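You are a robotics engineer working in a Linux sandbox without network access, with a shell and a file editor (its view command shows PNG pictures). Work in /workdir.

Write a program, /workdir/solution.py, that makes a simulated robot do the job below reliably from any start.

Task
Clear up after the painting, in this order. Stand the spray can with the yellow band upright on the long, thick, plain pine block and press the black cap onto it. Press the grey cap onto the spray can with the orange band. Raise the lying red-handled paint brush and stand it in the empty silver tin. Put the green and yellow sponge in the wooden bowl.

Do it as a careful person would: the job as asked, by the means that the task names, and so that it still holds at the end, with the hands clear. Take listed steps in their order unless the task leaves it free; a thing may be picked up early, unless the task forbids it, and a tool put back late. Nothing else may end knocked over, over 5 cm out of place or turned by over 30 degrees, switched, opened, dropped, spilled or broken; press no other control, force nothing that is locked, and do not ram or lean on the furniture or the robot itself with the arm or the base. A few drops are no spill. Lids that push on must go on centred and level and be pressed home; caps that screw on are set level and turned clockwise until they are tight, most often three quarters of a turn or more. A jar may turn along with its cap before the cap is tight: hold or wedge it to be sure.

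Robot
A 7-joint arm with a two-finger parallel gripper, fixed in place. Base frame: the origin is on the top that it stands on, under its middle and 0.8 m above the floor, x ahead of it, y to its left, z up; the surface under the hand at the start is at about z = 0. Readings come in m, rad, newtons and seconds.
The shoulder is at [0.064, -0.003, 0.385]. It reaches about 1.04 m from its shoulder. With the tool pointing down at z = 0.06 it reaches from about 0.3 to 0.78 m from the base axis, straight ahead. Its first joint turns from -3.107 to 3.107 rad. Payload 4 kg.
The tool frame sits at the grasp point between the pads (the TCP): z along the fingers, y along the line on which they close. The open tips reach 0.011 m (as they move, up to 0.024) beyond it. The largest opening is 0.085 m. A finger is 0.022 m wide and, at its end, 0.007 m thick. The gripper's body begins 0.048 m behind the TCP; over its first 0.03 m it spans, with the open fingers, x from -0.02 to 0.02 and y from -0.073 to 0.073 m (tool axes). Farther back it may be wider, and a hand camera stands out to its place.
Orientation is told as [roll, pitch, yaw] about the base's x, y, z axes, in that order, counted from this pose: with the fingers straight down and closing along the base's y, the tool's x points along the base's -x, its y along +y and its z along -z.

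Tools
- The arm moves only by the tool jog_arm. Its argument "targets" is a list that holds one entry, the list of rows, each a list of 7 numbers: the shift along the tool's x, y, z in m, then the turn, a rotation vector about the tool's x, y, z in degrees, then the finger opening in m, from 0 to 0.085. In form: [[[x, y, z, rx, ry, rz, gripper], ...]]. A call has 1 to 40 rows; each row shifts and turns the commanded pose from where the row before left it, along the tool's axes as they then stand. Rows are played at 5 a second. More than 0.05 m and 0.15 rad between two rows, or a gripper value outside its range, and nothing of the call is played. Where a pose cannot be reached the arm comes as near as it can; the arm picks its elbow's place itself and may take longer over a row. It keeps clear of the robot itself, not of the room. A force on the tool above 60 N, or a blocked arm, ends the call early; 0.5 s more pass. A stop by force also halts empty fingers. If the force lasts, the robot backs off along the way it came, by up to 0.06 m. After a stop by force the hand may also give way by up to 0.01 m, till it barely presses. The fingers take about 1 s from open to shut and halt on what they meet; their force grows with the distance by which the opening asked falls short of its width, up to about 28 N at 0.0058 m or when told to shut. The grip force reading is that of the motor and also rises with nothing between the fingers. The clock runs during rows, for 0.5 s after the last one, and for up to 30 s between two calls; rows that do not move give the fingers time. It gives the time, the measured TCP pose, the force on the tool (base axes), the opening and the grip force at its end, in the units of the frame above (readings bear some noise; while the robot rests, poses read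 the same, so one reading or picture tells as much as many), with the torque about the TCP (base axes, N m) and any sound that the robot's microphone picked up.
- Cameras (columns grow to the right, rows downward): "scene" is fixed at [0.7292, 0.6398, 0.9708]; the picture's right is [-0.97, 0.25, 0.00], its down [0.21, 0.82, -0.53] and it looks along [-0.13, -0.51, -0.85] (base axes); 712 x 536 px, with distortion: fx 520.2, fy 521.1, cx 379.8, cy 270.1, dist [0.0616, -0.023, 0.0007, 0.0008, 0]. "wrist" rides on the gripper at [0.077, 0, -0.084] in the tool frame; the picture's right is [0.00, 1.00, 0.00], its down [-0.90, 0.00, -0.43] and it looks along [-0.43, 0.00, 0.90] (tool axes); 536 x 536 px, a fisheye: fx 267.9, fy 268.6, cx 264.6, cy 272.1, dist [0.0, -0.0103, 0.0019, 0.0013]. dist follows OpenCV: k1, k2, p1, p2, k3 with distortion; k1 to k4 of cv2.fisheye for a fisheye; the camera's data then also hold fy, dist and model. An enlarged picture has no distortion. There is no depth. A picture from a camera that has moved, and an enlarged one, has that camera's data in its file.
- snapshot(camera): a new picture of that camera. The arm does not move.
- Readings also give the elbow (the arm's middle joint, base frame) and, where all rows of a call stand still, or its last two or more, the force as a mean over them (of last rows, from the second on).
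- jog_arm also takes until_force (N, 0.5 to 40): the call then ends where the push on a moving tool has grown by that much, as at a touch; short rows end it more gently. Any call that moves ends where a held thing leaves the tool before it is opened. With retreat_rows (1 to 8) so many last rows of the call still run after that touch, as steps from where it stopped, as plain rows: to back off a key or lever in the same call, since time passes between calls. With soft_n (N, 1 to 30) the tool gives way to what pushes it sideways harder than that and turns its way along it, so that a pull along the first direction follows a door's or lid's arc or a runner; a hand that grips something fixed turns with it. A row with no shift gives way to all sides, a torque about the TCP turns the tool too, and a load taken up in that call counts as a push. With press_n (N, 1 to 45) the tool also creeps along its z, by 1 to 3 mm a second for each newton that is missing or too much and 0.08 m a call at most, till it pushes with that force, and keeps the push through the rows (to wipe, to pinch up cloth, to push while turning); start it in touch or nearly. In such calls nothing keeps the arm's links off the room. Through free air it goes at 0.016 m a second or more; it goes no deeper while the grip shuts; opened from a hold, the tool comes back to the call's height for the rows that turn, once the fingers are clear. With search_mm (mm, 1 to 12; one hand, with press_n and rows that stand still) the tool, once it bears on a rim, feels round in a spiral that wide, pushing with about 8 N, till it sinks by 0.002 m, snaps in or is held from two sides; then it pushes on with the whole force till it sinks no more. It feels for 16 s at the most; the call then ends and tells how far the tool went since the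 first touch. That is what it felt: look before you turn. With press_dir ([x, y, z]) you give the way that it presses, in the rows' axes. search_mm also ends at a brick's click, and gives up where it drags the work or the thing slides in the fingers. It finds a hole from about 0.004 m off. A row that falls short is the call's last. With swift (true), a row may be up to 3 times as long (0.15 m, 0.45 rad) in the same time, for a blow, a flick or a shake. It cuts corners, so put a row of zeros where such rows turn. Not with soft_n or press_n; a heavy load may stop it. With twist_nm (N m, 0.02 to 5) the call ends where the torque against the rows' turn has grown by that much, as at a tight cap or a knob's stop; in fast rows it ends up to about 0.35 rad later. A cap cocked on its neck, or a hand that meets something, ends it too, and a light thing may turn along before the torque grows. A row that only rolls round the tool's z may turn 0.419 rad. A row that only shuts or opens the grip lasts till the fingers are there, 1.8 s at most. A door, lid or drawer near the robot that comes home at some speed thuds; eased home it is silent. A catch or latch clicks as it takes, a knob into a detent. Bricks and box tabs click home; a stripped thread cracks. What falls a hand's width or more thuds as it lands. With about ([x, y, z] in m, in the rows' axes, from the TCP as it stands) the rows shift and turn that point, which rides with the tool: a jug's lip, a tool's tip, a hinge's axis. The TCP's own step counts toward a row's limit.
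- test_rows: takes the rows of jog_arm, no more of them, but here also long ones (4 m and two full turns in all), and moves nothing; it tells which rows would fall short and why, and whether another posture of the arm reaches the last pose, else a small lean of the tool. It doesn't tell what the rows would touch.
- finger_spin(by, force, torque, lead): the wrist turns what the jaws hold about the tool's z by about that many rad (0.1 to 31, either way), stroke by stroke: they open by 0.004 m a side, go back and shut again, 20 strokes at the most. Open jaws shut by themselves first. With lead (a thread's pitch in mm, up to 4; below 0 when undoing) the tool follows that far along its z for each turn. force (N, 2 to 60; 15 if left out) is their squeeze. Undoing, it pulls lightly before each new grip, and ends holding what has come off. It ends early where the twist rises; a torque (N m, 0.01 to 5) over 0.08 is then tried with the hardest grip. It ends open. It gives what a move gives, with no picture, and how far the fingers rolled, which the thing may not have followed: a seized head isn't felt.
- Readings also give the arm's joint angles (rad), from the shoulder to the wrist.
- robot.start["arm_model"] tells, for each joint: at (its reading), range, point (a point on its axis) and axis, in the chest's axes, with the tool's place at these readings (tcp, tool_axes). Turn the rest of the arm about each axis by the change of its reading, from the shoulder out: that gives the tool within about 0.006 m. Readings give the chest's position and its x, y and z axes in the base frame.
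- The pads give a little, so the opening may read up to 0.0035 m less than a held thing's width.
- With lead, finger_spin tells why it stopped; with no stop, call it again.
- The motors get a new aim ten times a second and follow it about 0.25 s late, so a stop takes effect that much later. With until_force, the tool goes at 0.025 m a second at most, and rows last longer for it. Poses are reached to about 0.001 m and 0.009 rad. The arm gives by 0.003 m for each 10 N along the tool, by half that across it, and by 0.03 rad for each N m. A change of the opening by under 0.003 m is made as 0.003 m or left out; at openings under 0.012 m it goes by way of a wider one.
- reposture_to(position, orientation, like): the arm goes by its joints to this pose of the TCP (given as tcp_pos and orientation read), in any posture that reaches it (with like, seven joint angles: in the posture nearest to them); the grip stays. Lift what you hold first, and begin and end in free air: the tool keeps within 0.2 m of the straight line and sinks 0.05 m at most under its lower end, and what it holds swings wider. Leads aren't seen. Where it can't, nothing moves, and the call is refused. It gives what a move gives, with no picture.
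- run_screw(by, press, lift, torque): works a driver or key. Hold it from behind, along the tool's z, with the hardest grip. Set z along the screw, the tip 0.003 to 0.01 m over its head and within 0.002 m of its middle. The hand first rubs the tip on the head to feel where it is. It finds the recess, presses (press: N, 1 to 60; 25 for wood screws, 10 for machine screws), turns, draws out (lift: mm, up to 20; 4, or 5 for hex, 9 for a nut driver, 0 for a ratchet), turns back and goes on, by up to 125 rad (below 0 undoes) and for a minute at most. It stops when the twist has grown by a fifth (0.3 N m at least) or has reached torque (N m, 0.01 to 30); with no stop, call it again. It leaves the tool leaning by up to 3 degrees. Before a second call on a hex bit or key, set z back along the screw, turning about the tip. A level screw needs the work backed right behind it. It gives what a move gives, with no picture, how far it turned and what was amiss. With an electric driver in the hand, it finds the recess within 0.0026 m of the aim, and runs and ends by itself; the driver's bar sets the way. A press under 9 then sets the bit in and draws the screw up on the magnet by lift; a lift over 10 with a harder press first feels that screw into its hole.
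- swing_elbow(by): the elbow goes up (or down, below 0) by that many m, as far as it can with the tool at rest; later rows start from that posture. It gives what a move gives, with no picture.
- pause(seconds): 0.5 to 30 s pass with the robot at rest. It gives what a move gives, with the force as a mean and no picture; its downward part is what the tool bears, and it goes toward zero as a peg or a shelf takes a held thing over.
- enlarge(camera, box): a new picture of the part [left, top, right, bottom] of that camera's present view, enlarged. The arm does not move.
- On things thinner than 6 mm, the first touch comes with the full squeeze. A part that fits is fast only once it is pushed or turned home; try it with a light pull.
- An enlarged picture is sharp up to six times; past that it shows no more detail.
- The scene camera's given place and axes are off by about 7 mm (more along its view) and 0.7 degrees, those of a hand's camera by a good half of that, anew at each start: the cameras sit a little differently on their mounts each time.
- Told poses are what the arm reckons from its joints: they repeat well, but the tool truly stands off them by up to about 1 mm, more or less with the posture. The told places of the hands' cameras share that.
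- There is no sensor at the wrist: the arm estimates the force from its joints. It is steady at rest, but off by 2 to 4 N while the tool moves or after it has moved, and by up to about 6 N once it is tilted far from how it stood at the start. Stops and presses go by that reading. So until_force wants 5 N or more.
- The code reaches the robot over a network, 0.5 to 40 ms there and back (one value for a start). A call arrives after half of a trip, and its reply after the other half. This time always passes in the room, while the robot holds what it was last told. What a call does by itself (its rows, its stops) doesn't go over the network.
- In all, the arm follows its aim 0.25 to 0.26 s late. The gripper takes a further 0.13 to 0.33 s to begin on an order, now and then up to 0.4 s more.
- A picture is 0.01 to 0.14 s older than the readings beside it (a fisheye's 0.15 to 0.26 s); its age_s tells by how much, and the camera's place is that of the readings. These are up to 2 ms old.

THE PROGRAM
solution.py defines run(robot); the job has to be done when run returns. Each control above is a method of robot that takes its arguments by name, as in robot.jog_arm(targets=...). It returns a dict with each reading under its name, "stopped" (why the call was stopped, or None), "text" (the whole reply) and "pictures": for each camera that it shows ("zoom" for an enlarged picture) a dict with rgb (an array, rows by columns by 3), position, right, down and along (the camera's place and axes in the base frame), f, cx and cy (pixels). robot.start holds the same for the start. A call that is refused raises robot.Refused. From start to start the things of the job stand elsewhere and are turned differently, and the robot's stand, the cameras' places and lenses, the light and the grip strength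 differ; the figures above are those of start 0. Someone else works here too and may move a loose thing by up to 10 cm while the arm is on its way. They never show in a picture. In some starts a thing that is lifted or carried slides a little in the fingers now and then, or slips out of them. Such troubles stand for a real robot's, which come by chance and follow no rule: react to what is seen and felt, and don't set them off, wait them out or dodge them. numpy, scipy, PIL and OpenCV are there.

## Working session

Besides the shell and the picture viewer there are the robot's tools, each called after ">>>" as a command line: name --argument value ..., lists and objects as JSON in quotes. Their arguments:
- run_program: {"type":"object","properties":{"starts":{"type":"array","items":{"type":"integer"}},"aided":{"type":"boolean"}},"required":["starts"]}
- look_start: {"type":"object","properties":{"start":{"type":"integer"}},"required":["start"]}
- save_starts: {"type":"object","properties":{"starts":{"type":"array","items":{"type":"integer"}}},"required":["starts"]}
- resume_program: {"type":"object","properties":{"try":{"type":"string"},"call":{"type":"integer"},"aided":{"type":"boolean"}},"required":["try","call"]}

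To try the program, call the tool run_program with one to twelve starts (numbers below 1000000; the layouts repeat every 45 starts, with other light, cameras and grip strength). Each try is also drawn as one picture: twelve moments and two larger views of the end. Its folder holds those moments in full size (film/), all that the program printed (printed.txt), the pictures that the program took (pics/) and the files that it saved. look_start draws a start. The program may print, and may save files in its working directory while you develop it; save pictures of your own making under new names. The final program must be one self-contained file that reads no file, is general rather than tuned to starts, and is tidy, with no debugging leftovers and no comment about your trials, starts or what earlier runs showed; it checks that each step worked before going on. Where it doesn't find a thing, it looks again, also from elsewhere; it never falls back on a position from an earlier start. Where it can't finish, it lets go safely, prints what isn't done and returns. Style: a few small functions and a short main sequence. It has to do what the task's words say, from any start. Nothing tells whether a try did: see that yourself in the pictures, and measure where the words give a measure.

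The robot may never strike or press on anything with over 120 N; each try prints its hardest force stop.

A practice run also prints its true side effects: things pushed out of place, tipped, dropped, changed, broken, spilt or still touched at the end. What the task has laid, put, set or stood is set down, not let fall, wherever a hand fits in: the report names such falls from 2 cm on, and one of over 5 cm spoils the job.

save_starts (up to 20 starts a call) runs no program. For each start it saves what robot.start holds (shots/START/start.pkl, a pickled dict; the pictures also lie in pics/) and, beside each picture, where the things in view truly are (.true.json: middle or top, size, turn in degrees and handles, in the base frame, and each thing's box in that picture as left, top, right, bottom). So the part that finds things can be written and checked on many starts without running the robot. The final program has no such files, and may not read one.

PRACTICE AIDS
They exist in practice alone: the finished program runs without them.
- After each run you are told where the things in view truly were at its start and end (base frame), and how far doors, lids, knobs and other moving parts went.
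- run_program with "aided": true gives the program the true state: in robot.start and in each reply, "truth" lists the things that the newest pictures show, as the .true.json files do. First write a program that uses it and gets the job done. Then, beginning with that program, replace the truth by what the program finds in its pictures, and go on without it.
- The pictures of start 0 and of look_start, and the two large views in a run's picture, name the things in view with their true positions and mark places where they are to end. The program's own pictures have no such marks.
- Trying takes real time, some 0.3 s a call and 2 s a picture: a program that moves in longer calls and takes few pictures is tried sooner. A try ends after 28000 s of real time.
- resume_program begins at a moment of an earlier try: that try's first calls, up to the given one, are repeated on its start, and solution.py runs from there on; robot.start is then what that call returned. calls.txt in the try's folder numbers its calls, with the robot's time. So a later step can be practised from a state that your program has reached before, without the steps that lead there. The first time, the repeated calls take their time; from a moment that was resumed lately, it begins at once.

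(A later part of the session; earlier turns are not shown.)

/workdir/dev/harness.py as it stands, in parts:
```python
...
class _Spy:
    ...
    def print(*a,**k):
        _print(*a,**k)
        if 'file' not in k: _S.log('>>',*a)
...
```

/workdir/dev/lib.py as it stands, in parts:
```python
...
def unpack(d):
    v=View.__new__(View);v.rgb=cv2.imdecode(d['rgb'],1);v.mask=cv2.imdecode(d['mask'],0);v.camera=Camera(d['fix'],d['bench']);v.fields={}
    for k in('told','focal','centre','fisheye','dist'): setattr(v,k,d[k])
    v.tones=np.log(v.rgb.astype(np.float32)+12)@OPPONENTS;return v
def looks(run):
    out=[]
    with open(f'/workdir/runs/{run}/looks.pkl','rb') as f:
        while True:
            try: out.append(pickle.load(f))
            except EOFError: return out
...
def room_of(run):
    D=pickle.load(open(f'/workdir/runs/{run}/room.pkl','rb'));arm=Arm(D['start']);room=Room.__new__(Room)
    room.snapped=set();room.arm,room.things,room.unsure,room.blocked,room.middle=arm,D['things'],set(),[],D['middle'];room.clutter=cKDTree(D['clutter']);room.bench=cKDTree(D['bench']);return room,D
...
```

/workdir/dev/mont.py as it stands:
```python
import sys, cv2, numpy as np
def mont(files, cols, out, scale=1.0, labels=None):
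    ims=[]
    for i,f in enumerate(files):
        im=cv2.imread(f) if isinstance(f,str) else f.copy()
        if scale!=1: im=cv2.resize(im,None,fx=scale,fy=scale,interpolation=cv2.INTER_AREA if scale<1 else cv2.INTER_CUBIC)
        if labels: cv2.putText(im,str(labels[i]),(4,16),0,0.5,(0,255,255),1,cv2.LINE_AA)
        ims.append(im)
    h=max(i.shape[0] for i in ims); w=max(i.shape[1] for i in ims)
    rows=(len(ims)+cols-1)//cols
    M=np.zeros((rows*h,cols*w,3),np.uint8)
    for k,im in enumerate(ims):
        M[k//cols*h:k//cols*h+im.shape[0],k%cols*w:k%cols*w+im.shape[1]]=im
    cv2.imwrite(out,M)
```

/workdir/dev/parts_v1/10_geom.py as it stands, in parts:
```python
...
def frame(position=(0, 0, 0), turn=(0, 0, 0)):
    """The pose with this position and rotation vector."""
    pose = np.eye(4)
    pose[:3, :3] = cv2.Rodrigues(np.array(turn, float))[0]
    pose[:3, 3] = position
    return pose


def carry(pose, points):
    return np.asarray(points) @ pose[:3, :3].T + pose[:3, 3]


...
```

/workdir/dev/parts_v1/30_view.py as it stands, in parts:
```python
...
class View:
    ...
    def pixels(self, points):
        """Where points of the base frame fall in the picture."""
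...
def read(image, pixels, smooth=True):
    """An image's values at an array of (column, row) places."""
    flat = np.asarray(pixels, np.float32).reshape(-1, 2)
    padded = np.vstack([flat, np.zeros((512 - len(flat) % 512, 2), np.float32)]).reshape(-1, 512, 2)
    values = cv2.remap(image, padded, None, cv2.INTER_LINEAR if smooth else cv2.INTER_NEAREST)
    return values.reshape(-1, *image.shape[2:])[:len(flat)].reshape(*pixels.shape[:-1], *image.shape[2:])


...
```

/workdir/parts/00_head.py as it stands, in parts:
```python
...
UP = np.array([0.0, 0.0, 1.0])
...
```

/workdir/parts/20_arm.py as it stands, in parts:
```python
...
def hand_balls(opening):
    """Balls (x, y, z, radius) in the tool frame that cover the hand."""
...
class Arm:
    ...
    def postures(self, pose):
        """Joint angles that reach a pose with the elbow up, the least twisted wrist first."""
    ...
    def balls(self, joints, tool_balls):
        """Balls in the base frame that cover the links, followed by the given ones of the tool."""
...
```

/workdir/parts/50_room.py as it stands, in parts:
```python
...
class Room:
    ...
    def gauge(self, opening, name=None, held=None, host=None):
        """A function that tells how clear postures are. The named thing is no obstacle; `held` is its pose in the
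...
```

```bash
cd /workdir && cut -c1-200 runs/020_start55/log.txt | grep -v '  thing\|  load' ; echo; cut -c1-200 runs/020_start47/log.txt | grep -v '  thing\|  load'
```

```text
[44 54s p12] skipped station [0.74 0.01 0.3 ]
[93 104s p28] survey {'yellow can': [0.556, 0.642], 'orange can': [0.613, -0.002], 'black cap': [0.403, 0.162], 'grey cap': [0.474, 0.078], 'tin': [0.707, 0.218], 'bowl': [0.444, -0.092], 'block': [0.
[93 104s p28] TAKE yellow can grip [1] 0.73 [ 0.98  1.2   0.    1.45 -0.31 -0.57  0.17] [0.   0.   0.18]
[121 162s p40] BRING yellow can block 0.71 [0.372 0.359 0.147]
[134 177s p44] PUT yellow can block 0.71 [ 1.43  0.97  0.    2.15 -1.42 -1.02  0.03] [0.  0.  0.1]
[143 187s p48] jog_arm STOP stopped in row 17: the force on the tool changed by as much as was asked; the commanded pose now lies on the row's line, as far along as the tool got HEARD None [ 0.8  1.3 
[143 187s p48] let go [0.373  0.3582 0.1489] [ 0.8  1.3 -0.4] 0.0651 [0.3768 0.3586 0.0395]
[147 193s p48] find_again yellow can
[150 194s p50] found yellow can 0.56/0.58/0.46 shown 1.0/1.0 err [-0.1 -1.6 -0.3] [0. 0. 1.]
[150 194s p50] TAKE black cap grip [0] 0.15 [ 0.44  0.89  0.    2.08  0.    0.17 -0.44] [0.   0.   0.14]
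[176 224s p60] BRING black cap yellow can 0.45 [0.377 0.357 0.216]
[185 234s p62] PUT black cap yellow can 0.45 [ 0.85  0.61  0.    1.68 -0.    0.86 -0.29] [0.   0.   0.12]
[194 248s p66] jog_arm STOP stopped in row 33: the force on the tool changed by as much as was asked; the commanded pose now lies on the row's line, as far along as the tool got HEARD None [0.  3.1 1.
[200 253s p66] jog_arm STOP None HEARD snap [-3.8  0.5 15.8] [0.3784 0.3583 0.2163] 0.0659
[201 254s p66] let go [0.3781 0.3581 0.2163] [-2.1  1.5  8.3] 0.0659 [0.3765 0.357  0.1836]
[205 261s p66] find_again black cap
[208 262s p68] found black cap 0.72/0.70/0.67 shown 1.0/1.0 err [ 0.2 -2.2 -2.3] [ 0.05 -0.02  1.  ]
[208 262s p68] TAKE grey cap grip [1] 0.54 [ 0.18  0.9   0.    2.05 -0.09  0.1   0.17] [0.   0.   0.14]
[232 287s p78] BRING grey cap orange can 0.62 [ 0.613 -0.002  0.178]
[239 295s p80] PUT grey cap orange can 0.62 [-0.    0.75  0.    1.55 -0.    0.75  0.  ] [-0.07  0.    0.11]
[248 309s p84] jog_arm STOP stopped in row 34: the force on the tool changed by as much as was asked; the commanded pose now lies on the row's line, as far along as the tool got HEARD None [1.  1.2 0.
[258 316s p84] jog_arm STOP None HEARD snap [-4.2  0.2 22.3] [ 0.6122 -0.0022  0.1776] 0.0651
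[259 316s p84] let go [ 0.612  -0.0022  0.1775] [-1.2  0.5 12.3] 0.0651 [ 0.6138 -0.0023  0.1467]
[263 324s p84] find_again grey cap
[266 325s p86] found grey cap 0.75/0.80/0.62 shown 1.0/1.0 err [ 0.6 -2.6 -2.1] [-0.06  0.03  1.  ]
[266 325s p86] TAKE brush grip [3] 0.41 [0.95 1.26 0.   0.94 0.23 1.01 1.17] [0.   0.   0.12]
[290 350s p96] BRING brush tin 1.1 [0.688 0.213 0.15 ]
[293 355s p96] reposture_to STOP the held thing left the tool; the commanded pose is now the measured one HEARD None [2.1 0.8 2.1] [0.5241 0.429  0.0988] 0.0
[293 355s p96] >> brush: the held thing left the tool; the commanded pose is now the measured one
[293 355s p96] RECOVER [0.524 0.429 0.099]
[294 357s p96] LOST brush [0.524 0.429 0.099]
[295 360s p96] find_again brush
[298 362s p98] found brush 0.73/0.70/0.67 shown 1.0/1.0 err [ 0.8  0.7 -0.5] [0. 0. 1.]
[298 362s p98] TAKE brush grip [3] 0.44 [0.84 1.37 0.   0.67 0.18 1.22 0.95] [0.   0.   0.12]
[330 390s p112] BRING brush tin 1.08 [0.688 0.213 0.15 ]
[351 412s p118] PUT brush tin 1.08 [ 0.38  1.23  0.    2.02 -0.12 -1.48 -0.01] [0.  0.  0.2]
[364 431s p124] jog_arm STOP stopped in row 38: the force on the tool changed by as much as was asked; the commanded pose now lies on the row's line, as far along as the tool got HEARD None [-1.5 -1.9
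[364 431s p124] let go [0.6888 0.216  0.156 ] [-1.5 -1.9  4.4] 0.0241 [0.7157 0.2234 0.1161]
[369 440s p124] find_again brush
[376 444s p128] found brush 0.49/0.31/0.61 shown 1.0/1.0 err [ 1.1 -1.1  2.8] [-0.91  0.07  0.42]
[376 444s p128] TAKE sponge grip [3] 0.97 [0.76 1.44 0.   0.5  0.12 0.98 2.69] [0.   0.   0.13]
[403 480s p138] BRING sponge bowl 2.18 [ 0.45  -0.067  0.061]
[421 500s p144] PUT sponge bowl 2.18 [0.28 1.04 0.   1.79 0.79 0.89 0.35] [0.04 0.13 0.09]
[438 521s p152] let go [ 0.4504 -0.0701  0.0534] [2.  2.2 3.3] 0.0459 [ 0.444  -0.0951  0.0247]
[442 530s p152] find_again sponge
[463 563s p160] found sponge 0.51/0.49/0.47 shown 1.0/1.0 err [ 0.5 -0.9  0.5] [0.13 0.06 0.99]
[463 563s p160] end cpu 120

[44 54s p12] skipped station [ 0.73 -0.1   0.3 ]
[93 105s p28] survey {'yellow can': [0.722, 0.601], 'orange can': [0.509, 0.008], 'black cap': [0.297, 0.056], 'grey cap': [0.368, -0.029], 'tin': [1.053, 0.077], 'bowl': [0.425, -0.269], 'block': [0.
[93 105s p28] TAKE yellow can grip [0] 0.13 [ 0.71  1.37  0.    1.13  0.13 -0.56 -0.08] [0.   0.   0.18]
[121 162s p40] BRING yellow can block 0.93 [0.299 0.277 0.143]
[141 184s p46] PUT yellow can block 0.93 [-0.01  1.14  0.    2.23  1.73 -1.15  0.24] [0.  0.  0.1]
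[150 194s p50] jog_arm STOP stopped in row 17: the force on the tool changed by as much as was asked; the commanded pose now lies on the row's line, as far along as the tool got HEARD None [-1.2 -3.1 
[150 194s p50] let go [0.299  0.2784 0.1433] [-1.2 -3.1 -2.7] 0.0655 [0.298  0.2827 0.0387]
[154 201s p50] find_again yellow can
[157 202s p52] found yellow can 0.55/0.58/0.46 shown 0.7/0.9 err [ 0.7 -0.9 -0.3] [0. 0. 1.]
[157 202s p52] TAKE black cap grip [1] 1.05 [ 0.18  0.89  0.    2.43  0.44 -0.1   2.26] [0.   0.   0.14]
[184 232s p62] BRING black cap yellow can 0.7 [0.299 0.281 0.216]
[198 247s p66] PUT black cap yellow can 0.7 [ 0.79  0.44  0.    2.   -0.13  0.75  2.17] [0.   0.   0.12]
[207 261s p70] jog_arm STOP stopped in row 31: the force on the tool changed by as much as was asked; the commanded pose now lies on the row's line, as far along as the tool got HEARD None [0.1 1.1 1.
[217 268s p70] jog_arm STOP None HEARD snap [-2.  -3.3 13.4] [0.3001 0.2814 0.2087] 0.0647
[218 269s p70] let go [0.3002 0.2815 0.2087] [-1.9 -2.1  6.8] 0.0647 [0.2998 0.2817 0.1777]
[222 276s p70] find_again black cap
[225 277s p72] found black cap 0.70/0.65/0.67 shown 1.0/1.0 err [-0.2 -0.2 -0.5] [-0.03 -0.    1.  ]
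[225 277s p72] TAKE grey cap grip [0] 0.27 [-0.09  0.87  0.    2.31 -0.   -0.04 -0.43] [0.   0.   0.14]
[251 307s p82] BRING grey cap orange can 0.45 [0.509 0.008 0.178]
[260 317s p84] PUT grey cap orange can 0.45 [ 0.02  0.62  0.    1.81  0.    0.71 -0.28] [0.   0.   0.12]
[269 330s p88] jog_arm STOP stopped in row 30: the force on the tool changed by as much as was asked; the commanded pose now lies on the row's line, as far along as the tool got HEARD None [2.3 0.2 0.
[284 340s p88] jog_arm STOP None HEARD snap [-2.1 -0.4 15.5] [0.5101 0.006  0.1662] 0.0651
[285 341s p88] let go [0.5101 0.006  0.1662] [ 1.2 -0.1  6.7] 0.0651 [0.5094 0.0063 0.135 ]
[289 348s p88] find_again grey cap
[292 349s p90] found grey cap 0.73/0.72/0.65 shown 1.0/1.0 err [-1.  -0.7 -2. ] [-0.01 -0.03  1.  ]
[292 349s p90] TAKE brush grip [1] 0.36 [ 0.55  1.12  0.    1.3   0.    0.73 -1.62] [0.   0.   0.12]
[316 375s p100] BRING brush tin 1.18 [1.036 0.077 0.148]
[333 395s p106] PUT brush tin 1.18 [ 0.11  1.69  0.    0.51 -0.19 -0.64  0.15] [0.  0.  0.2]
[346 415s p112] jog_arm STOP stopped in row 40: the force on the tool changed by as much as was asked; the commanded pose now lies on the row's line, as far along as the tool got HEARD None [ 1.   0.7
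[346 415s p112] let go [1.0341 0.079  0.1508] [ 1.   0.7 -0.6] 0.0242 [1.0602 0.0791 0.1181]
[351 425s p112] find_again brush
[364 440s p118] found brush 0.49/0.48/0.45 shown 1.0/1.0 err [ 0.9 -0.1  0.2] [-1.   -0.01 -0.  ]
[364 440s p118] DRAW [-0.05  0.   -0.  ]
[383 473s p124] find_again sponge
[386 474s p126] found sponge 0.66/0.65/0.59 shown 1.0/1.0 err [ 0.4 -0.4  0. ] [0. 0. 1.]
[386 474s p126] TAKE sponge grip [3] 0.75 [0.49 1.48 0.   0.39 0.26 1.27 1.52] [0.   0.   0.13]
[411 504s p136] BRING sponge None 0.82 [0.44  0.53  0.042]
[422 516s p140] PUT sponge None 0.82 [0.98 1.31 0.   0.74 0.07 1.2  0.53] [0.  0.  0.1]
[431 526s p144] let go [0.4402 0.5313 0.0378] [0.1 0.7 0.4] 0.0472 [ 0.4399  0.5208 -0.0068]
[435 532s p144] find_again sponge
[438 533s p146] found sponge 0.62/0.63/0.53 shown 1.0/0.9 err [ 0.4  0.7 -0. ] [-0. -0.  1.]
[438 533s p146] TAKE sponge grip [3] 0.39 [ 0.87  1.12  0.    1.31 -0.31  0.53 -2.23] [0.   0.   0.13]
[465 571s p156] BRING sponge bowl 2.68 [ 0.442 -0.253  0.058]
[495 601s p166] PUT sponge bowl 2.68 [-0.19  1.16  0.    1.46  0.69  1.12  0.48] [0.1  0.1  0.09]
[508 620s p172] let go [ 0.4403 -0.2535  0.053 ] [-1.6 -0.1  2.2] 0.0472 [ 0.4239 -0.2699  0.0281]
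[512 628s p172] find_again sponge
[532 661s p178] found sponge 0.51/0.45/0.50 shown 1.0/1.0 err [ 1.  -1.9 -1.1] [-0.28 -0.11  0.95]
[532 661s p178] end cpu 138
```

View /workdir/runs/020_start55/film.png

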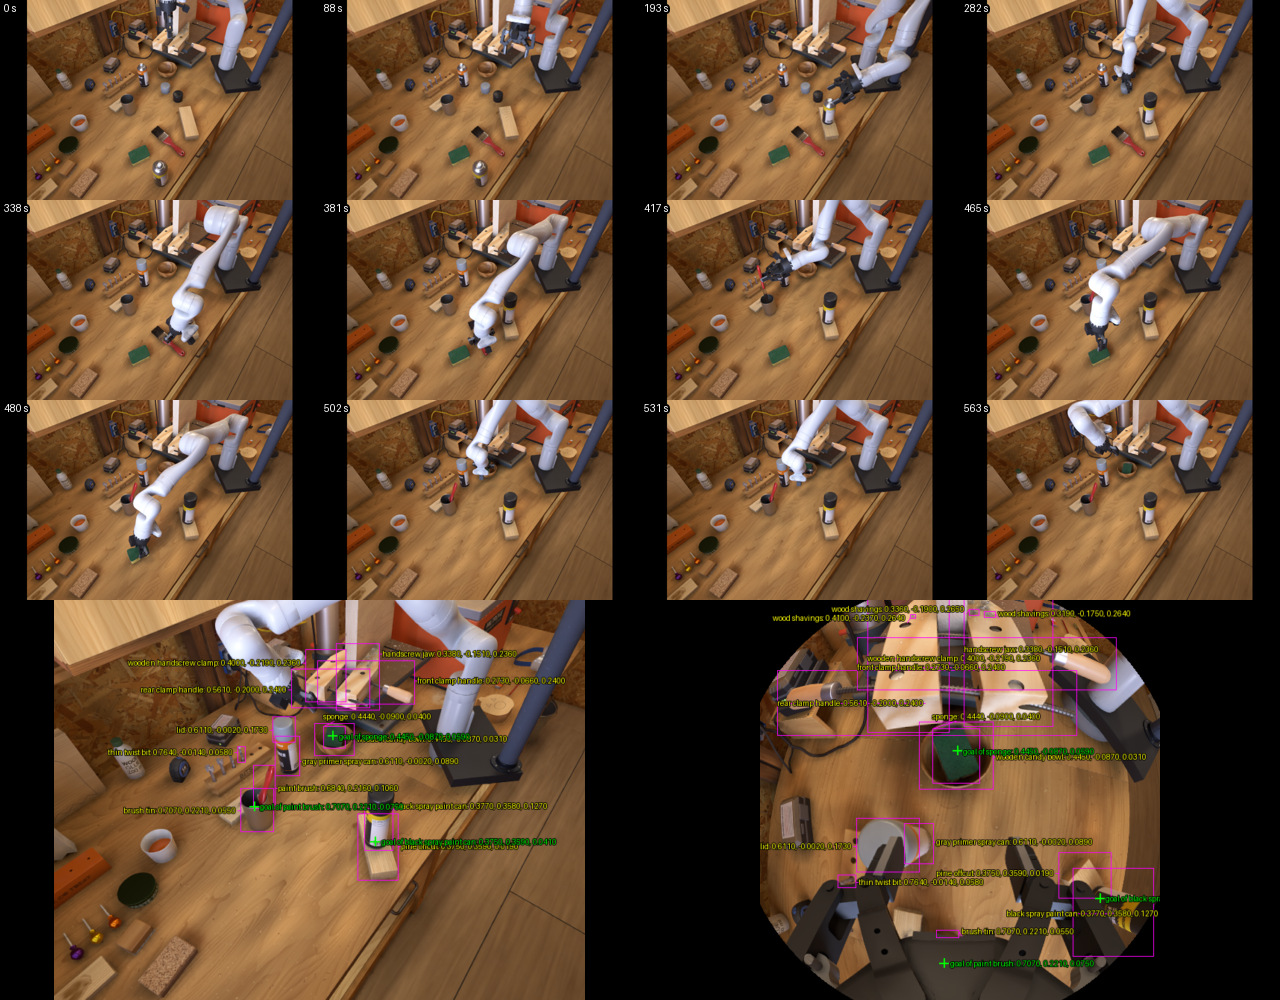

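```bash
cd /workdir/dev && cat lib.py | head -90; cat > tr.py <<'E'
exec(open('/workdir/dev/lib.py').read())
run=sys.argv[1];last={}
for L in looks(run):
    for t in L['truth']:
        if t['name'] in sys.argv[2:]:
            c=np.array(t['centre'])
            if t['name'] not in last or np.linalg.norm(c-last[t['name']])>0.0012: print(L['n'],L['what'],L['name'],t['name'],c,np.round(L['tool'][:3,3],3));last[t['name']]=c
E
python tr.py 020_start55 'wooden handscrew clamp' 'wooden candy bowl'; sed -n '400,463p' ../runs/020_start55/calls.txt | cut -c1-150 | grep -v 'snapshot\|pause'
```

```text
import glob,sys,pickle,json,time
sys.path.insert(0,'/workdir/dev')
from mont import mont
for _f in sorted(glob.glob('/workdir/parts/[0-9]*.py')): exec(compile(open(_f).read(),_f,'exec'))
np.set_printoptions(precision=3,suppress=True,linewidth=200)
def start(s): return pickle.load(open(f'/workdir/shots/{s}/start.pkl','rb'))
def loadpic(f):
    p=json.load(open(f[:-4]+'.json')); p['rgb']=cv2.imread(f)[:,:,::-1].copy(); return p
def plotcloud(P,yaw=-45,out='view/a.png',rng=(-.4,1.1,-.5,1.3),S=600,extra=None):
    Q=P@Rotation.from_euler('z',yaw,degrees=True).as_matrix()
    def draw(u,v,w,sel,rng):
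        im=np.zeros((int((rng[3]-rng[2])*S),int((rng[1]-rng[0])*S),3),np.uint8)
        x=((u-rng[0])*S).astype(int);y=((rng[3]-v)*S).astype(int);ok=sel&(x>=0)&(y>=0)&(x<im.shape[1])&(y<im.shape[0])
        o=np.argsort(w[ok]);col=cv2.applyColorMap(np.clip(np.sqrt(np.clip(Q[ok,2][o],0,1)/0.7)*255+10,0,255).astype(np.uint8),cv2.COLORMAP_TURBO)[:,0]
        im[y[ok][o],x[ok][o]]=col
        for g in np.arange(-1,1.5,.1):
            xx=int((g-rng[0])*S);yy=int((rng[3]-g)*S)
            if 0<=xx<im.shape[1]: im[::6,xx]=120;cv2.putText(im,f'{g:.1f}',(xx,12),0,.4,(255,255,255))
            if 0<=yy<im.shape[0]: im[yy,::6]=120;cv2.putText(im,f'{g:.1f}',(0,yy),0,.4,(255,255,255))
        return im
    a=draw(Q[:,0],Q[:,1],Q[:,2],Q[:,2]>-.05,rng);b=draw(Q[:,0],Q[:,2],Q[:,1],(Q[:,1]<1.1)&(Q[:,1]>.25),(rng[0],rng[1],-.1,1.1))
    mont([a,b],2,out)
import os
def surveys():
    out={}
    for f in sorted(glob.glob('/workdir/runs/*/survey.pkl')):
        n=f.split('/')[-2]
        if int(n[:3])>=15 or n=='012_start1': out[int(n.split('start')[1])]=f
    return out
NAMES={'black spray paint can':'yellow can','gray primer spray can':'orange can','pine offcut':'block','paint brush':'brush','brush tin':'tin','sponge':'sponge','wooden candy bowl':'bowl'}
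def truths(D):
    T={};lids=[]
    for d in [x for t in D['tri'] for x in t]+D['scenes']:
        for t in d['truth'] or []:
            if t['name'] in NAMES:
                yaw=np.radians(t.get('yaw',0))
                if t['name']=='sponge':
                    c=np.array(t['corners'])[:,:2];e=max((c[1]-c[0],c[2]-c[1]),key=np.linalg.norm);yaw=np.arctan2(e[1],e[0])
                T[NAMES[t['name']]]=np.array([*t['centre'][:2],yaw])
            if t['name']=='lid' and not any(np.hypot(*(np.array(t['centre'][:2])-l))<.02 for l in lids): lids.append(np.array(t['centre'][:2]))
    if len(lids)==2:
        b=T['block'][:2];lids.sort(key=lambda l:np.linalg.norm(l-b));T['black cap']=np.r_[lids[0],0];T['grey cap']=np.r_[lids[1],0]
    return T
def load(s,recal=False):
    f=surveys()[s];D=pickle.load(open(f,'rb'));arm=Arm(D['start']);sc=D['start']['pictures']['scene']
    mid=sc['position']-sc['along']*sc['position'][2]/sc['along'][2]
    cams={k:Camera(np.eye(4),np.zeros(3)) for k in('wrist','scene')}
    mk=lambda d:View(d['pic'],cams[d['cam']],arm.balls(d['q'],hand_balls(OPEN)))
    if recal or not os.path.exists(f+'.cal'):
        calibrate([mk(t[0]) for t in D['tri']]+[mk(d) for d in D['scenes'][-1:]],mid);pickle.dump({k:(c.fix,c.bench) for k,c in cams.items()},open(f+'.cal','wb'))
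    cams={k:Camera(*v) for k,v in pickle.load(open(f+'.cal','rb')).items()}
    D.update(arm=arm,cams=cams,mid=mid,V=[[mk(d) for d in t] for t in D['tri']],S=[mk(d) for d in D['scenes']],T=truths(D))
    return D
def overlay(v,shape,pose,half=None,size=300,im=None):
    eye=carry(np.linalg.inv(pose),v.eye);fr=np.sum(shape.normals*(eye-shape.faces),1)>0;a,b=fr[shape.sides];vis=(a!=b)|(shape.marked&(a|b))
    A=v.pixels(carry(pose,shape.edges-shape.tangents/2))[vis];B=v.pixels(carry(pose,shape.edges+shape.tangents/2))[vis]
    c=(A.min(0)+A.max(0))/2;half=half or np.ptp(A,axis=0).max()*.7+4;k=size/2/half
    M=np.array([[k,0,size/2-k*c[0]],[0,k,size/2-k*c[1]]]);im=cv2.warpAffine((v.rgb[:,:,::-1]*(.6+.4*v.mask[...,None])).astype(np.uint8),M,(size,size),flags=cv2.INTER_CUBIC)
    for p,q in zip(A,B): cv2.line(im,tuple(((p*k+M[:,2])*16).astype(int)),tuple((((p+q)/2*k+M[:,2])*16).astype(int)),(255,255,0),1,16,4)
    return im
def cloud(s):
    f=surveys()[s]+'.cloud'
    if not os.path.exists(f):
        D=load(s);P=[]
        for t in D['V']:
            p=carry(t[0].pose,surface(*t));P.append((p,np.linalg.norm(p-t[0].eye,axis=1)))
        pickle.dump((P,D['T']),open(f,'wb'))
    return pickle.load(open(f,'rb'))
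def unpack(d):
    v=View.__new__(View);v.rgb=cv2.imdecode(d['rgb'],1);v.mask=cv2.imdecode(d['mask'],0);v.camera=Camera(d['fix'],d['bench']);v.fields={}
    for k in('told','focal','centre','fisheye','dist'): setattr(v,k,d[k])
    v.tones=np.log(v.rgb.astype(np.float32)+12)@OPPONENTS;return v
def looks(run):
    out=[]
    with open(f'/workdir/runs/{run}/looks.pkl','rb') as f:
        while True:
            try: out.append(pickle.load(f))
            except EOFError: return out
def true_of(L,name=None):
    name=name or L['name'];c=carry(L['pose'],SHAPES[name].height/2*UP)
    T=[t for t in L['truth'] if NAMES.get(t['name'])==name or (t['name']=='lid' and 'cap' in name)]
    return min(T,key=lambda t:np.linalg.norm(c-t['centre'])) if T else None
def room_of(run):
    D=pickle.load(open(f'/workdir/runs/{run}/room.pkl','rb'));arm=Arm(D['start']);room=Room.__new__(Room)
    room.snapped=set();room.arm,room.things,room.unsure,room.blocked,room.middle=arm,D['things'],set(),[],D['middle'];room.clutter=cKDTree(D['clutter']);room.bench=cKDTree(D['bench']);return room,D
def picviews(run,idx,opening=OPEN):
    """views from the pics folder (wrist pose gives the posture)"""
    room,D=room_of(run);cams={k:Camera(*v) for k,v in D['cams'].items()};arm=room.arm
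    F={int(os.path.basename(f).split('_')[0]):f for f in glob.glob(f'/workdir/runs/{run}/pics/*.png')};out=[];balls=np.zeros((0,4))
    for i in idx:
93 survey None wooden candy bowl [ 0.444 -0.089  0.031] [0.138 0.331 0.408]
159 thing black cap wooden handscrew clamp [ 0.403 -0.213  0.236] [0.403 0.162 0.172]
437 load sponge wooden handscrew clamp [ 0.4   -0.218  0.236] [ 0.451 -0.068  0.116]
463 again sponge wooden candy bowl [ 0.445 -0.087  0.031] [0.547 0.05  0.293]
400 479.2 s jog_arm
404 484.3 s reposture_to
405 485.7 s reposture_to
409 488.8 s reposture_to
410 490.2 s reposture_to
411 492.1 s reposture_to
415 495.4 s reposture_to
416 496.9 s reposture_to
420 499.4 s reposture_to
421 500.5 s reposture_to
422 501.2 s jog_arm
426 503.6 s jog_arm
430 508.6 s jog_arm
434 511.0 s jog_arm
438 521.2 s jog_arm
439 522.6 s jog_arm
440 524.7 s jog_arm
441 527.2 s jog_arm
442 529.5 s jog_arm
446 534.8 s reposture_to
447 537.2 s reposture_to
448 539.0 s reposture_to
452 545.6 s reposture_to
453 548.1 s reposture_to
454 550.7 s reposture_to
455 553.2 s reposture_to
459 560.0 s reposture_to
460 562.0 s reposture_to
```

```bash
cd /workdir/dev && cat > c55.py <<'E'
exec(open('/workdir/dev/lib.py').read())
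run='020_start55';R,D=room_of(run)
for L in looks(run):
    if L['n']>395 and L['what']!='thing':
        t=[t for t in L['truth'] if t['name']=='wooden handscrew clamp']
        qs=R.arm.postures(L['tool'])
        print(L['n'],L['what'],L['tool'][:3,3],L['tool'][:3,2],L['tool'][:3,0],t and t[0]['centre'],R.gauge(L['opening'],'sponge')(qs[:1]))
E
python c55.py; ls ../runs/020_start55/pics | tail -30; grep -n '^\[4[0-6]' ../runs/020_start55/log.txt | cut -c1-170
```

```text
403 load [0.647 0.518 0.064] [ 0.227  0.083 -0.97 ] [-0.908 -0.343 -0.242] [] [0.051]
408 load [0.617 0.432 0.078] [ 0.294 -0.072 -0.953] [-0.956 -0.023 -0.293] [] [0.049]
414 load [0.556 0.259 0.084] [ 0.253 -0.4   -0.881] [-0.701  0.552 -0.452] [] [0.048]
419 load [0.497 0.086 0.086] [ 0.001 -0.599 -0.801] [-0.12   0.795 -0.595] [] [0.014]
425 load [ 0.466 -0.004  0.134] [-0.169 -0.618 -0.768] [ 0.201  0.741 -0.64 ] [0.403, -0.213, 0.236] [0.048]
429 load [0.469 0.001 0.134] [-0.169 -0.618 -0.768] [ 0.201  0.741 -0.64 ] [0.403, -0.213, 0.236] [0.048]
433 load [ 0.45  -0.063  0.118] [-0.166 -0.626 -0.762] [ 0.192  0.737 -0.648] [0.403, -0.214, 0.236] [0.01]
437 load [ 0.451 -0.068  0.116] [-0.165 -0.62  -0.767] [ 0.203  0.74  -0.641] [0.4, -0.218, 0.236] [0.009]
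463 again [0.547 0.05  0.293] [-0.342 -0.454 -0.823] [-0.495 -0.657  0.568] [0.4, -0.219, 0.236] [0.048]
449_scene.json
449_scene.png
452_wrist.json
452_wrist.png
453_scene.json
453_scene.png
456_wrist.json
456_wrist.png
457_scene.json
457_scene.png
460_wrist.json
460_wrist.png
461_scene.json
461_scene.png
468_wrist.json
468_wrist.png
469_scene.json
469_scene.png
474_wrist.json
474_wrist.png
475_scene.json
475_scene.png
481_wrist.json
481_wrist.png
482_scene.json
482_scene.png
486_wrist.json
486_wrist.png
487_scene.json
487_scene.png
1:[44 54s p12] skipped station [0.74 0.01 0.3 ]
106:[403 480s p138]   load sponge 0.50/0.42/0.52 shown 0.7/0.5 err [ 3.4  1.2 -2.3] slid [-1.  9.] -0.05 0.0459 5.4
107:[403 480s p138] BRING sponge bowl 2.18 [ 0.45  -0.067  0.061]
108:[408 487s p140]   load sponge 0.46/0.40/0.46 shown 0.7/0.5 err [ 2.8 -0.4 -2.6] slid [-1.  9.] -0.05 0.0459 5.4
109:[408 487s p140]   thing bowl 0.32/0.07/0.32 shown 0.0/0.1 err [-0.3 -2.9 -1. ]
110:[414 493s p142]   load sponge 0.51/0.51/0.42 shown 0.7/0.4 err [ 2.2 -1.9 -2.4] slid [-1.  9.] -0.05 0.0459 5.5
111:[414 493s p142]   thing bowl 0.52/0.50/0.42 shown 1.0/0.2 err [-2.8 -5.8 -1. ]
112:[419 498s p144]   load sponge 0.41/0.41/0.07 shown 0.7/0.0 err [ 0.2 -3.4 -1.6] slid [-1.  9.] -0.05 0.0459 5.7
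113:[419 498s p144]   thing bowl 0.27/0.27/0.07 shown 0.3/0.0 err [-2.8 -5.8 -1. ]
114:[421 500s p144] PUT sponge bowl 2.18 [0.28 1.04 0.   1.79 0.79 0.89 0.35] [0.04 0.13 0.09]
115:[425 502s p146]   load sponge 0.39/0.40/0.08 shown 0.7/0.0 err [-1.2 -3.8 -2. ] slid [-1.  9.] -0.05 0.0459 5.6
116:[425 502s p146]   thing bowl 0.54/0.51/0.38 shown 0.5/0.3 err [ 0.3 -1.2 -1. ]
117:[429 505s p148]   load sponge 0.39/0.39/0.13 shown 0.7/0.0 err [-0.8 -3.  -1.9] slid [-1.  9.] -0.05 0.0459 5.5
118:[429 505s p148]   thing bowl 0.53/0.50/0.39 shown 0.5/0.3 err [-0.5 -1.1 -1. ]
119:[433 510s p150]   load sponge 0.38/0.38/0.09 shown 0.7/0.0 err [-1.3 -3.7 -1.4] slid [-1.  9.] -0.05 0.0459 5.7
120:[433 510s p150]   thing bowl 0.51/0.45/0.46 shown 0.8/0.4 err [-0.4 -4.  -1. ]
121:[437 512s p152]   load sponge 0.36/0.36/0.11 shown 0.7/0.0 err [-0.8 -3.2 -1.2] slid [-1.  9.] -0.05 0.0459 6.1
122:[437 512s p152]   thing bowl 0.50/0.44/0.47 shown 0.8/0.4 err [-0.7 -3.6 -1. ]
123:[438 521s p152] let go [ 0.4504 -0.0701  0.0534] [2.  2.2 3.3] 0.0459 [ 0.444  -0.0951  0.0247]
124:[442 530s p152] find_again sponge
125:[463 563s p160] found sponge 0.51/0.49/0.47 shown 1.0/1.0 err [ 0.5 -0.9  0.5] [0.13 0.06 0.99]
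126:[463 563s p160] end cpu 120
```

```bash
cd /workdir/dev && cat >> c55.py <<'E'
Ls=[L for L in looks(run) if L['what']=='load' and L['n'] in (429,437)]
ims=[]
for L in Ls:
    v=unpack(L['views'][1]);q=R.arm.postures(L['tool'])[0];B=R.arm.balls(q,hand_balls(L['opening']))
    d,i=R.clutter.query(B[:,:3]);k=np.argsort(d-B[:,3])[:4];print(L['n'],q)
    for j in k: print('  ball',j-13-12,B[j],d[j]-B[j,3],R.clutter.data[i[j]])
    c=v.pixels(L['tool'][:3,3]+[0,0,.1]);im=v.rgb[:,:,::-1];x,y=c.astype(int);im=cv2.resize(im[max(y-70,0):y+70,x-80:x+80],None,fx=4,fy=4,interpolation=cv2.INTER_CUBIC);ims.append(im)
    ims.append(unpack(L['views'][0]).rgb[:,:,::-1].copy())
mont(ims,2,'/workdir/view/a.png')
print([t for t in L['truth'] if 'clamp' in t['name'] or 'jaw' in t['name']])
E
python c55.py | tail -12
```

```text
463 again [0.547 0.05  0.293] [-0.342 -0.454 -0.823] [-0.495 -0.657  0.568] [0.4, -0.219, 0.236] [0.048]
429 [0.394 0.922 0.    1.669 0.601 1.105 0.483]
  ball -25 [0.178 0.043 0.48  0.052] 0.04809156093315075 [0.108 0.015 0.415]
  ball -2 [0.433 0.036 0.162 0.019] 0.05862449497447231 [ 0.395 -0.015  0.206]
  ball 4 [0.465 0.057 0.197 0.034] 0.05867548955736282 [ 0.428 -0.026  0.216]
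  ball -1 [0.435 0.057 0.187 0.02 ] 0.06407273895252506 [ 0.392 -0.012  0.208]
437 [0.274 0.914 0.    1.816 0.738 0.961 0.428]
  ball 4 [ 0.447 -0.011  0.179  0.034] 0.009179030546297123 [ 0.42  -0.026  0.209]
  ball 5 [ 0.468 -0.001  0.197  0.041] 0.0094358940171363 [ 0.428 -0.026  0.216]
  ball 13 [ 0.464 -0.015  0.242  0.022] 0.01831011786506081 [ 0.442 -0.049  0.242]
  ball 6 [0.473 0.017 0.22  0.043] 0.019019979364785125 [ 0.428 -0.026  0.216]
[{'name': 'handscrew jaw', 'centre': [0.339, -0.151, 0.236], 'moves': 'slides', 'axis': [-0.7, 0.71, 0.0], 'now': -0.0, 'shut_open': [-0.004, 0.05]}, {'name': 'wooden handscrew clamp', 'centre': [0.4, -0.218, 0.236], 'size': [0.339, 0.105, 0.052], 'yaw': -135.0, 'tilt': 0, 'foot_top_z': [0.21, 0.262]}, {'name': 'rear clamp handle', 'centre': [0.561, -0.2, 0.24], 'handles': [[0.596, -0.235, 0.24]], 'moves': 'turns', 'axis': [-0.7, 0.71, 0.0], 'pivot': [0.554, -0.192, 0.24], 'now': -0.0, 'shut_open': [-288.0, 3600.0]}, {'name': 'front clamp handle', 'centre': [0.274, -0.065, 0.24], 'handles': [[0.242, -0.033, 0.24]], 'moves': 'turns', 'axis': [0.7, -0.71, 0.0], 'pivot': [0.284, -0.075, 0.24], 'now': -0.0, 'shut_open': [-288.0, 3600.0]}, {'name': 'handscrew jaw', 'centre': [0.339, -0.151, 0.236], 'moves': 'slides', 'axis': [-0.7, 0.71, 0.0], 'now': -0.0, 'shut_open': [-0.004, 0.05]}, {'name': 'wooden handscrew clamp', 'centre': [0.4, -0.218, 0.236], 'size': [0.339, 0.105, 0.052], 'yaw': -135.0, 'tilt': 0, 'foot_top_z': [0.21, 0.262]}, {'name': 'rear clamp handle', 'centre': [0.561, -0.2, 0.24], 'handles': [[0.596, -0.235, 0.24]], 'moves': 'turns', 'axis': [-0.7, 0.71, 0.0], 'pivot': [0.554, -0.192, 0.24], 'now': -0.0, 'shut_open': [-288.0, 3600.0]}, {'name': 'front clamp handle', 'centre': [0.274, -0.065, 0.24], 'handles': [[0.242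, -0.033, 0.24]], 'moves': 'turns', 'axis': [0.7, -0.71, 0.0], 'pivot': [0.284, -0.075, 0.24], 'now': -0.0, 'shut_open': [-288.0, 3600.0]}]
```

View /workdir/view/a.png

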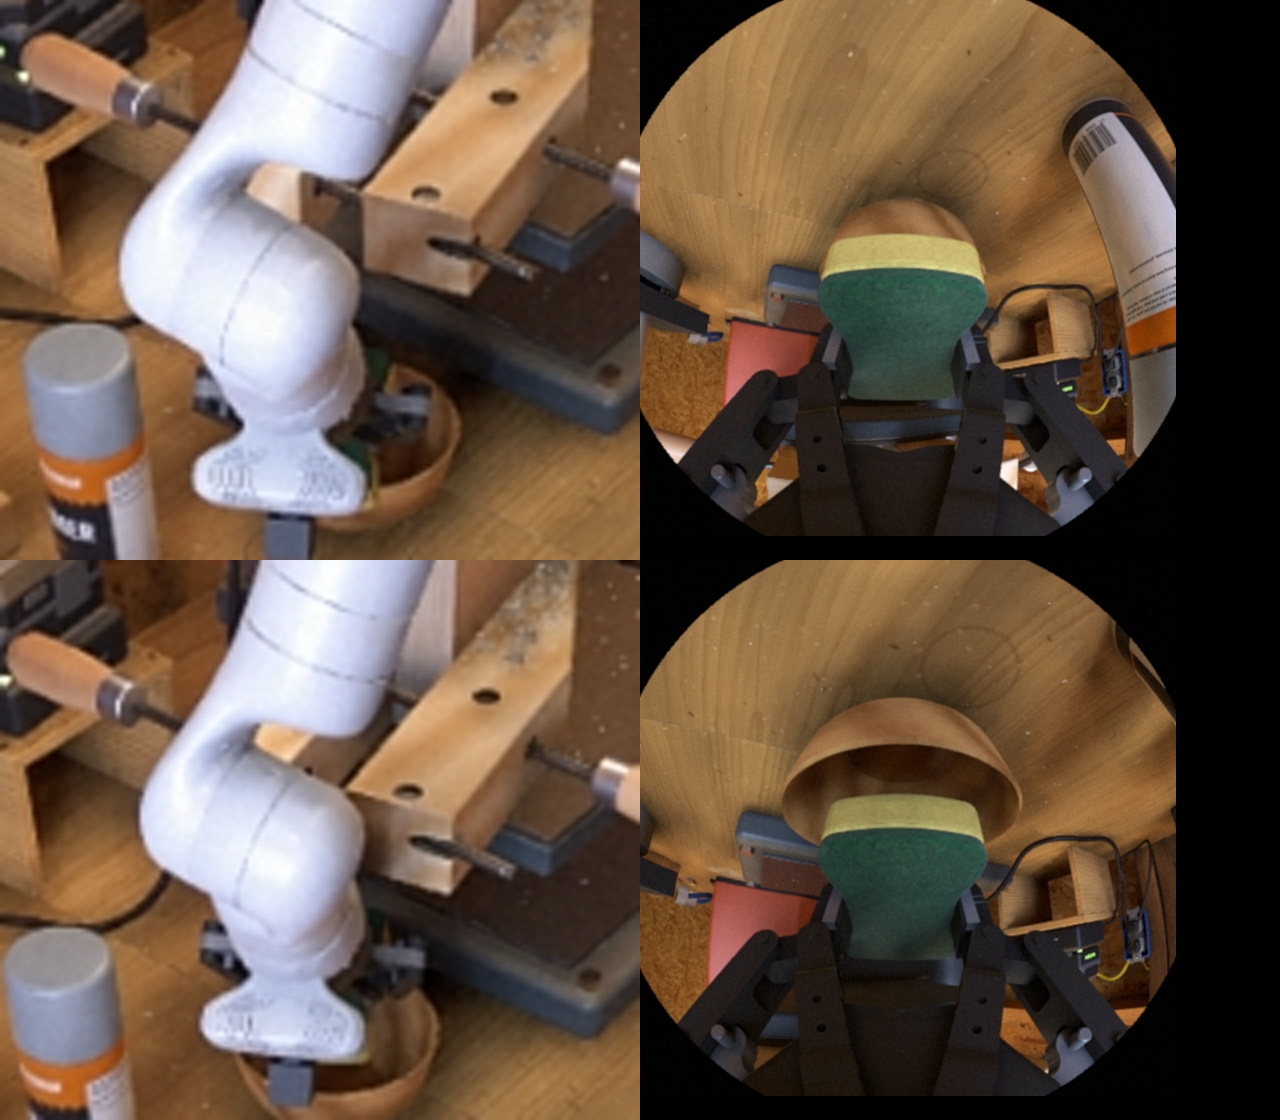

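```bash
cd /workdir/dev && cat > c55b.py <<'E'
exec(open('/workdir/dev/lib.py').read())
run='020_start55';R,D=room_of(run);LL=looks(run)
P=R.clutter.data;c=np.array([0.403,-0.213,0.236]);F=frame(c,np.pi/4*UP);Q=carry(np.linalg.inv(F),P)
sel=(np.abs(Q[:,2])<.06)&(np.abs(Q[:,0])<.3)&(np.abs(Q[:,1])<.3)
S=1500;im=np.zeros((600,600,3),np.uint8);im2=im.copy()
L=[L for L in LL if L['what']=='load' and L['n']==437][0];q=R.arm.postures(L['tool'])[0];B=R.arm.balls(q,hand_balls(L['opening']));BQ=carry(np.linalg.inv(F),B[:,:3])
for p in Q[sel]:
    col=(0,255,0) if abs(p[2])<.026 else (0,0,255) if p[2]<0 else (255,0,0)
    cv2.circle(im,(int(100+p[0]*S),int(400-p[1]*S)),1,col,-1)
    if 0.03<p[1]<.15: cv2.circle(im2,(int(100+p[0]*S),int(300-p[2]*S)),1,col,-1)
for b,r in zip(BQ,B[:,3]):
    if abs(b[2])<.026+r: cv2.circle(im,(int(100+b[0]*S),int(400-b[1]*S)),int(S*np.sqrt(r*r-max(abs(b[2])-.026,0)**2)),(255,255,255),1)
    cv2.circle(im2,(int(100+b[0]*S),int(300-b[2]*S)),int(S*r),(255,255,255),1)
cv2.rectangle(im,(int(100-.1695*S),int(400-.0525*S)),(int(100+.1695*S),int(400+.0525*S)),(0,255,255),1)
cv2.rectangle(im2,(int(100-.1695*S),int(300-.026*S)),(int(100+.1695*S),int(300+.026*S)),(0,255,255),1)
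V=[unpack(d) for d in LL[0]['views']];ims=[im,im2]
for v in V[2:4]:
    a=v.rgb[:,:,::-1].copy()
    for p in v.pixels(P[sel&(np.abs(Q[:,2])<.026)]): a[int(np.clip(p[1],0,535)),int(np.clip(p[0],0,535))]=(0,255,0)
    x,y=v.pixels(np.array([.44,-.05,.23])).astype(int);x=np.clip(x,120,416);y=np.clip(y,120,416);ims.append(cv2.resize(a[y-120:y+120,x-120:x+120],(600,600)))
mont(ims,2,'/workdir/view/a.png')
E
python c55b.py
```

```text
(no output)
```

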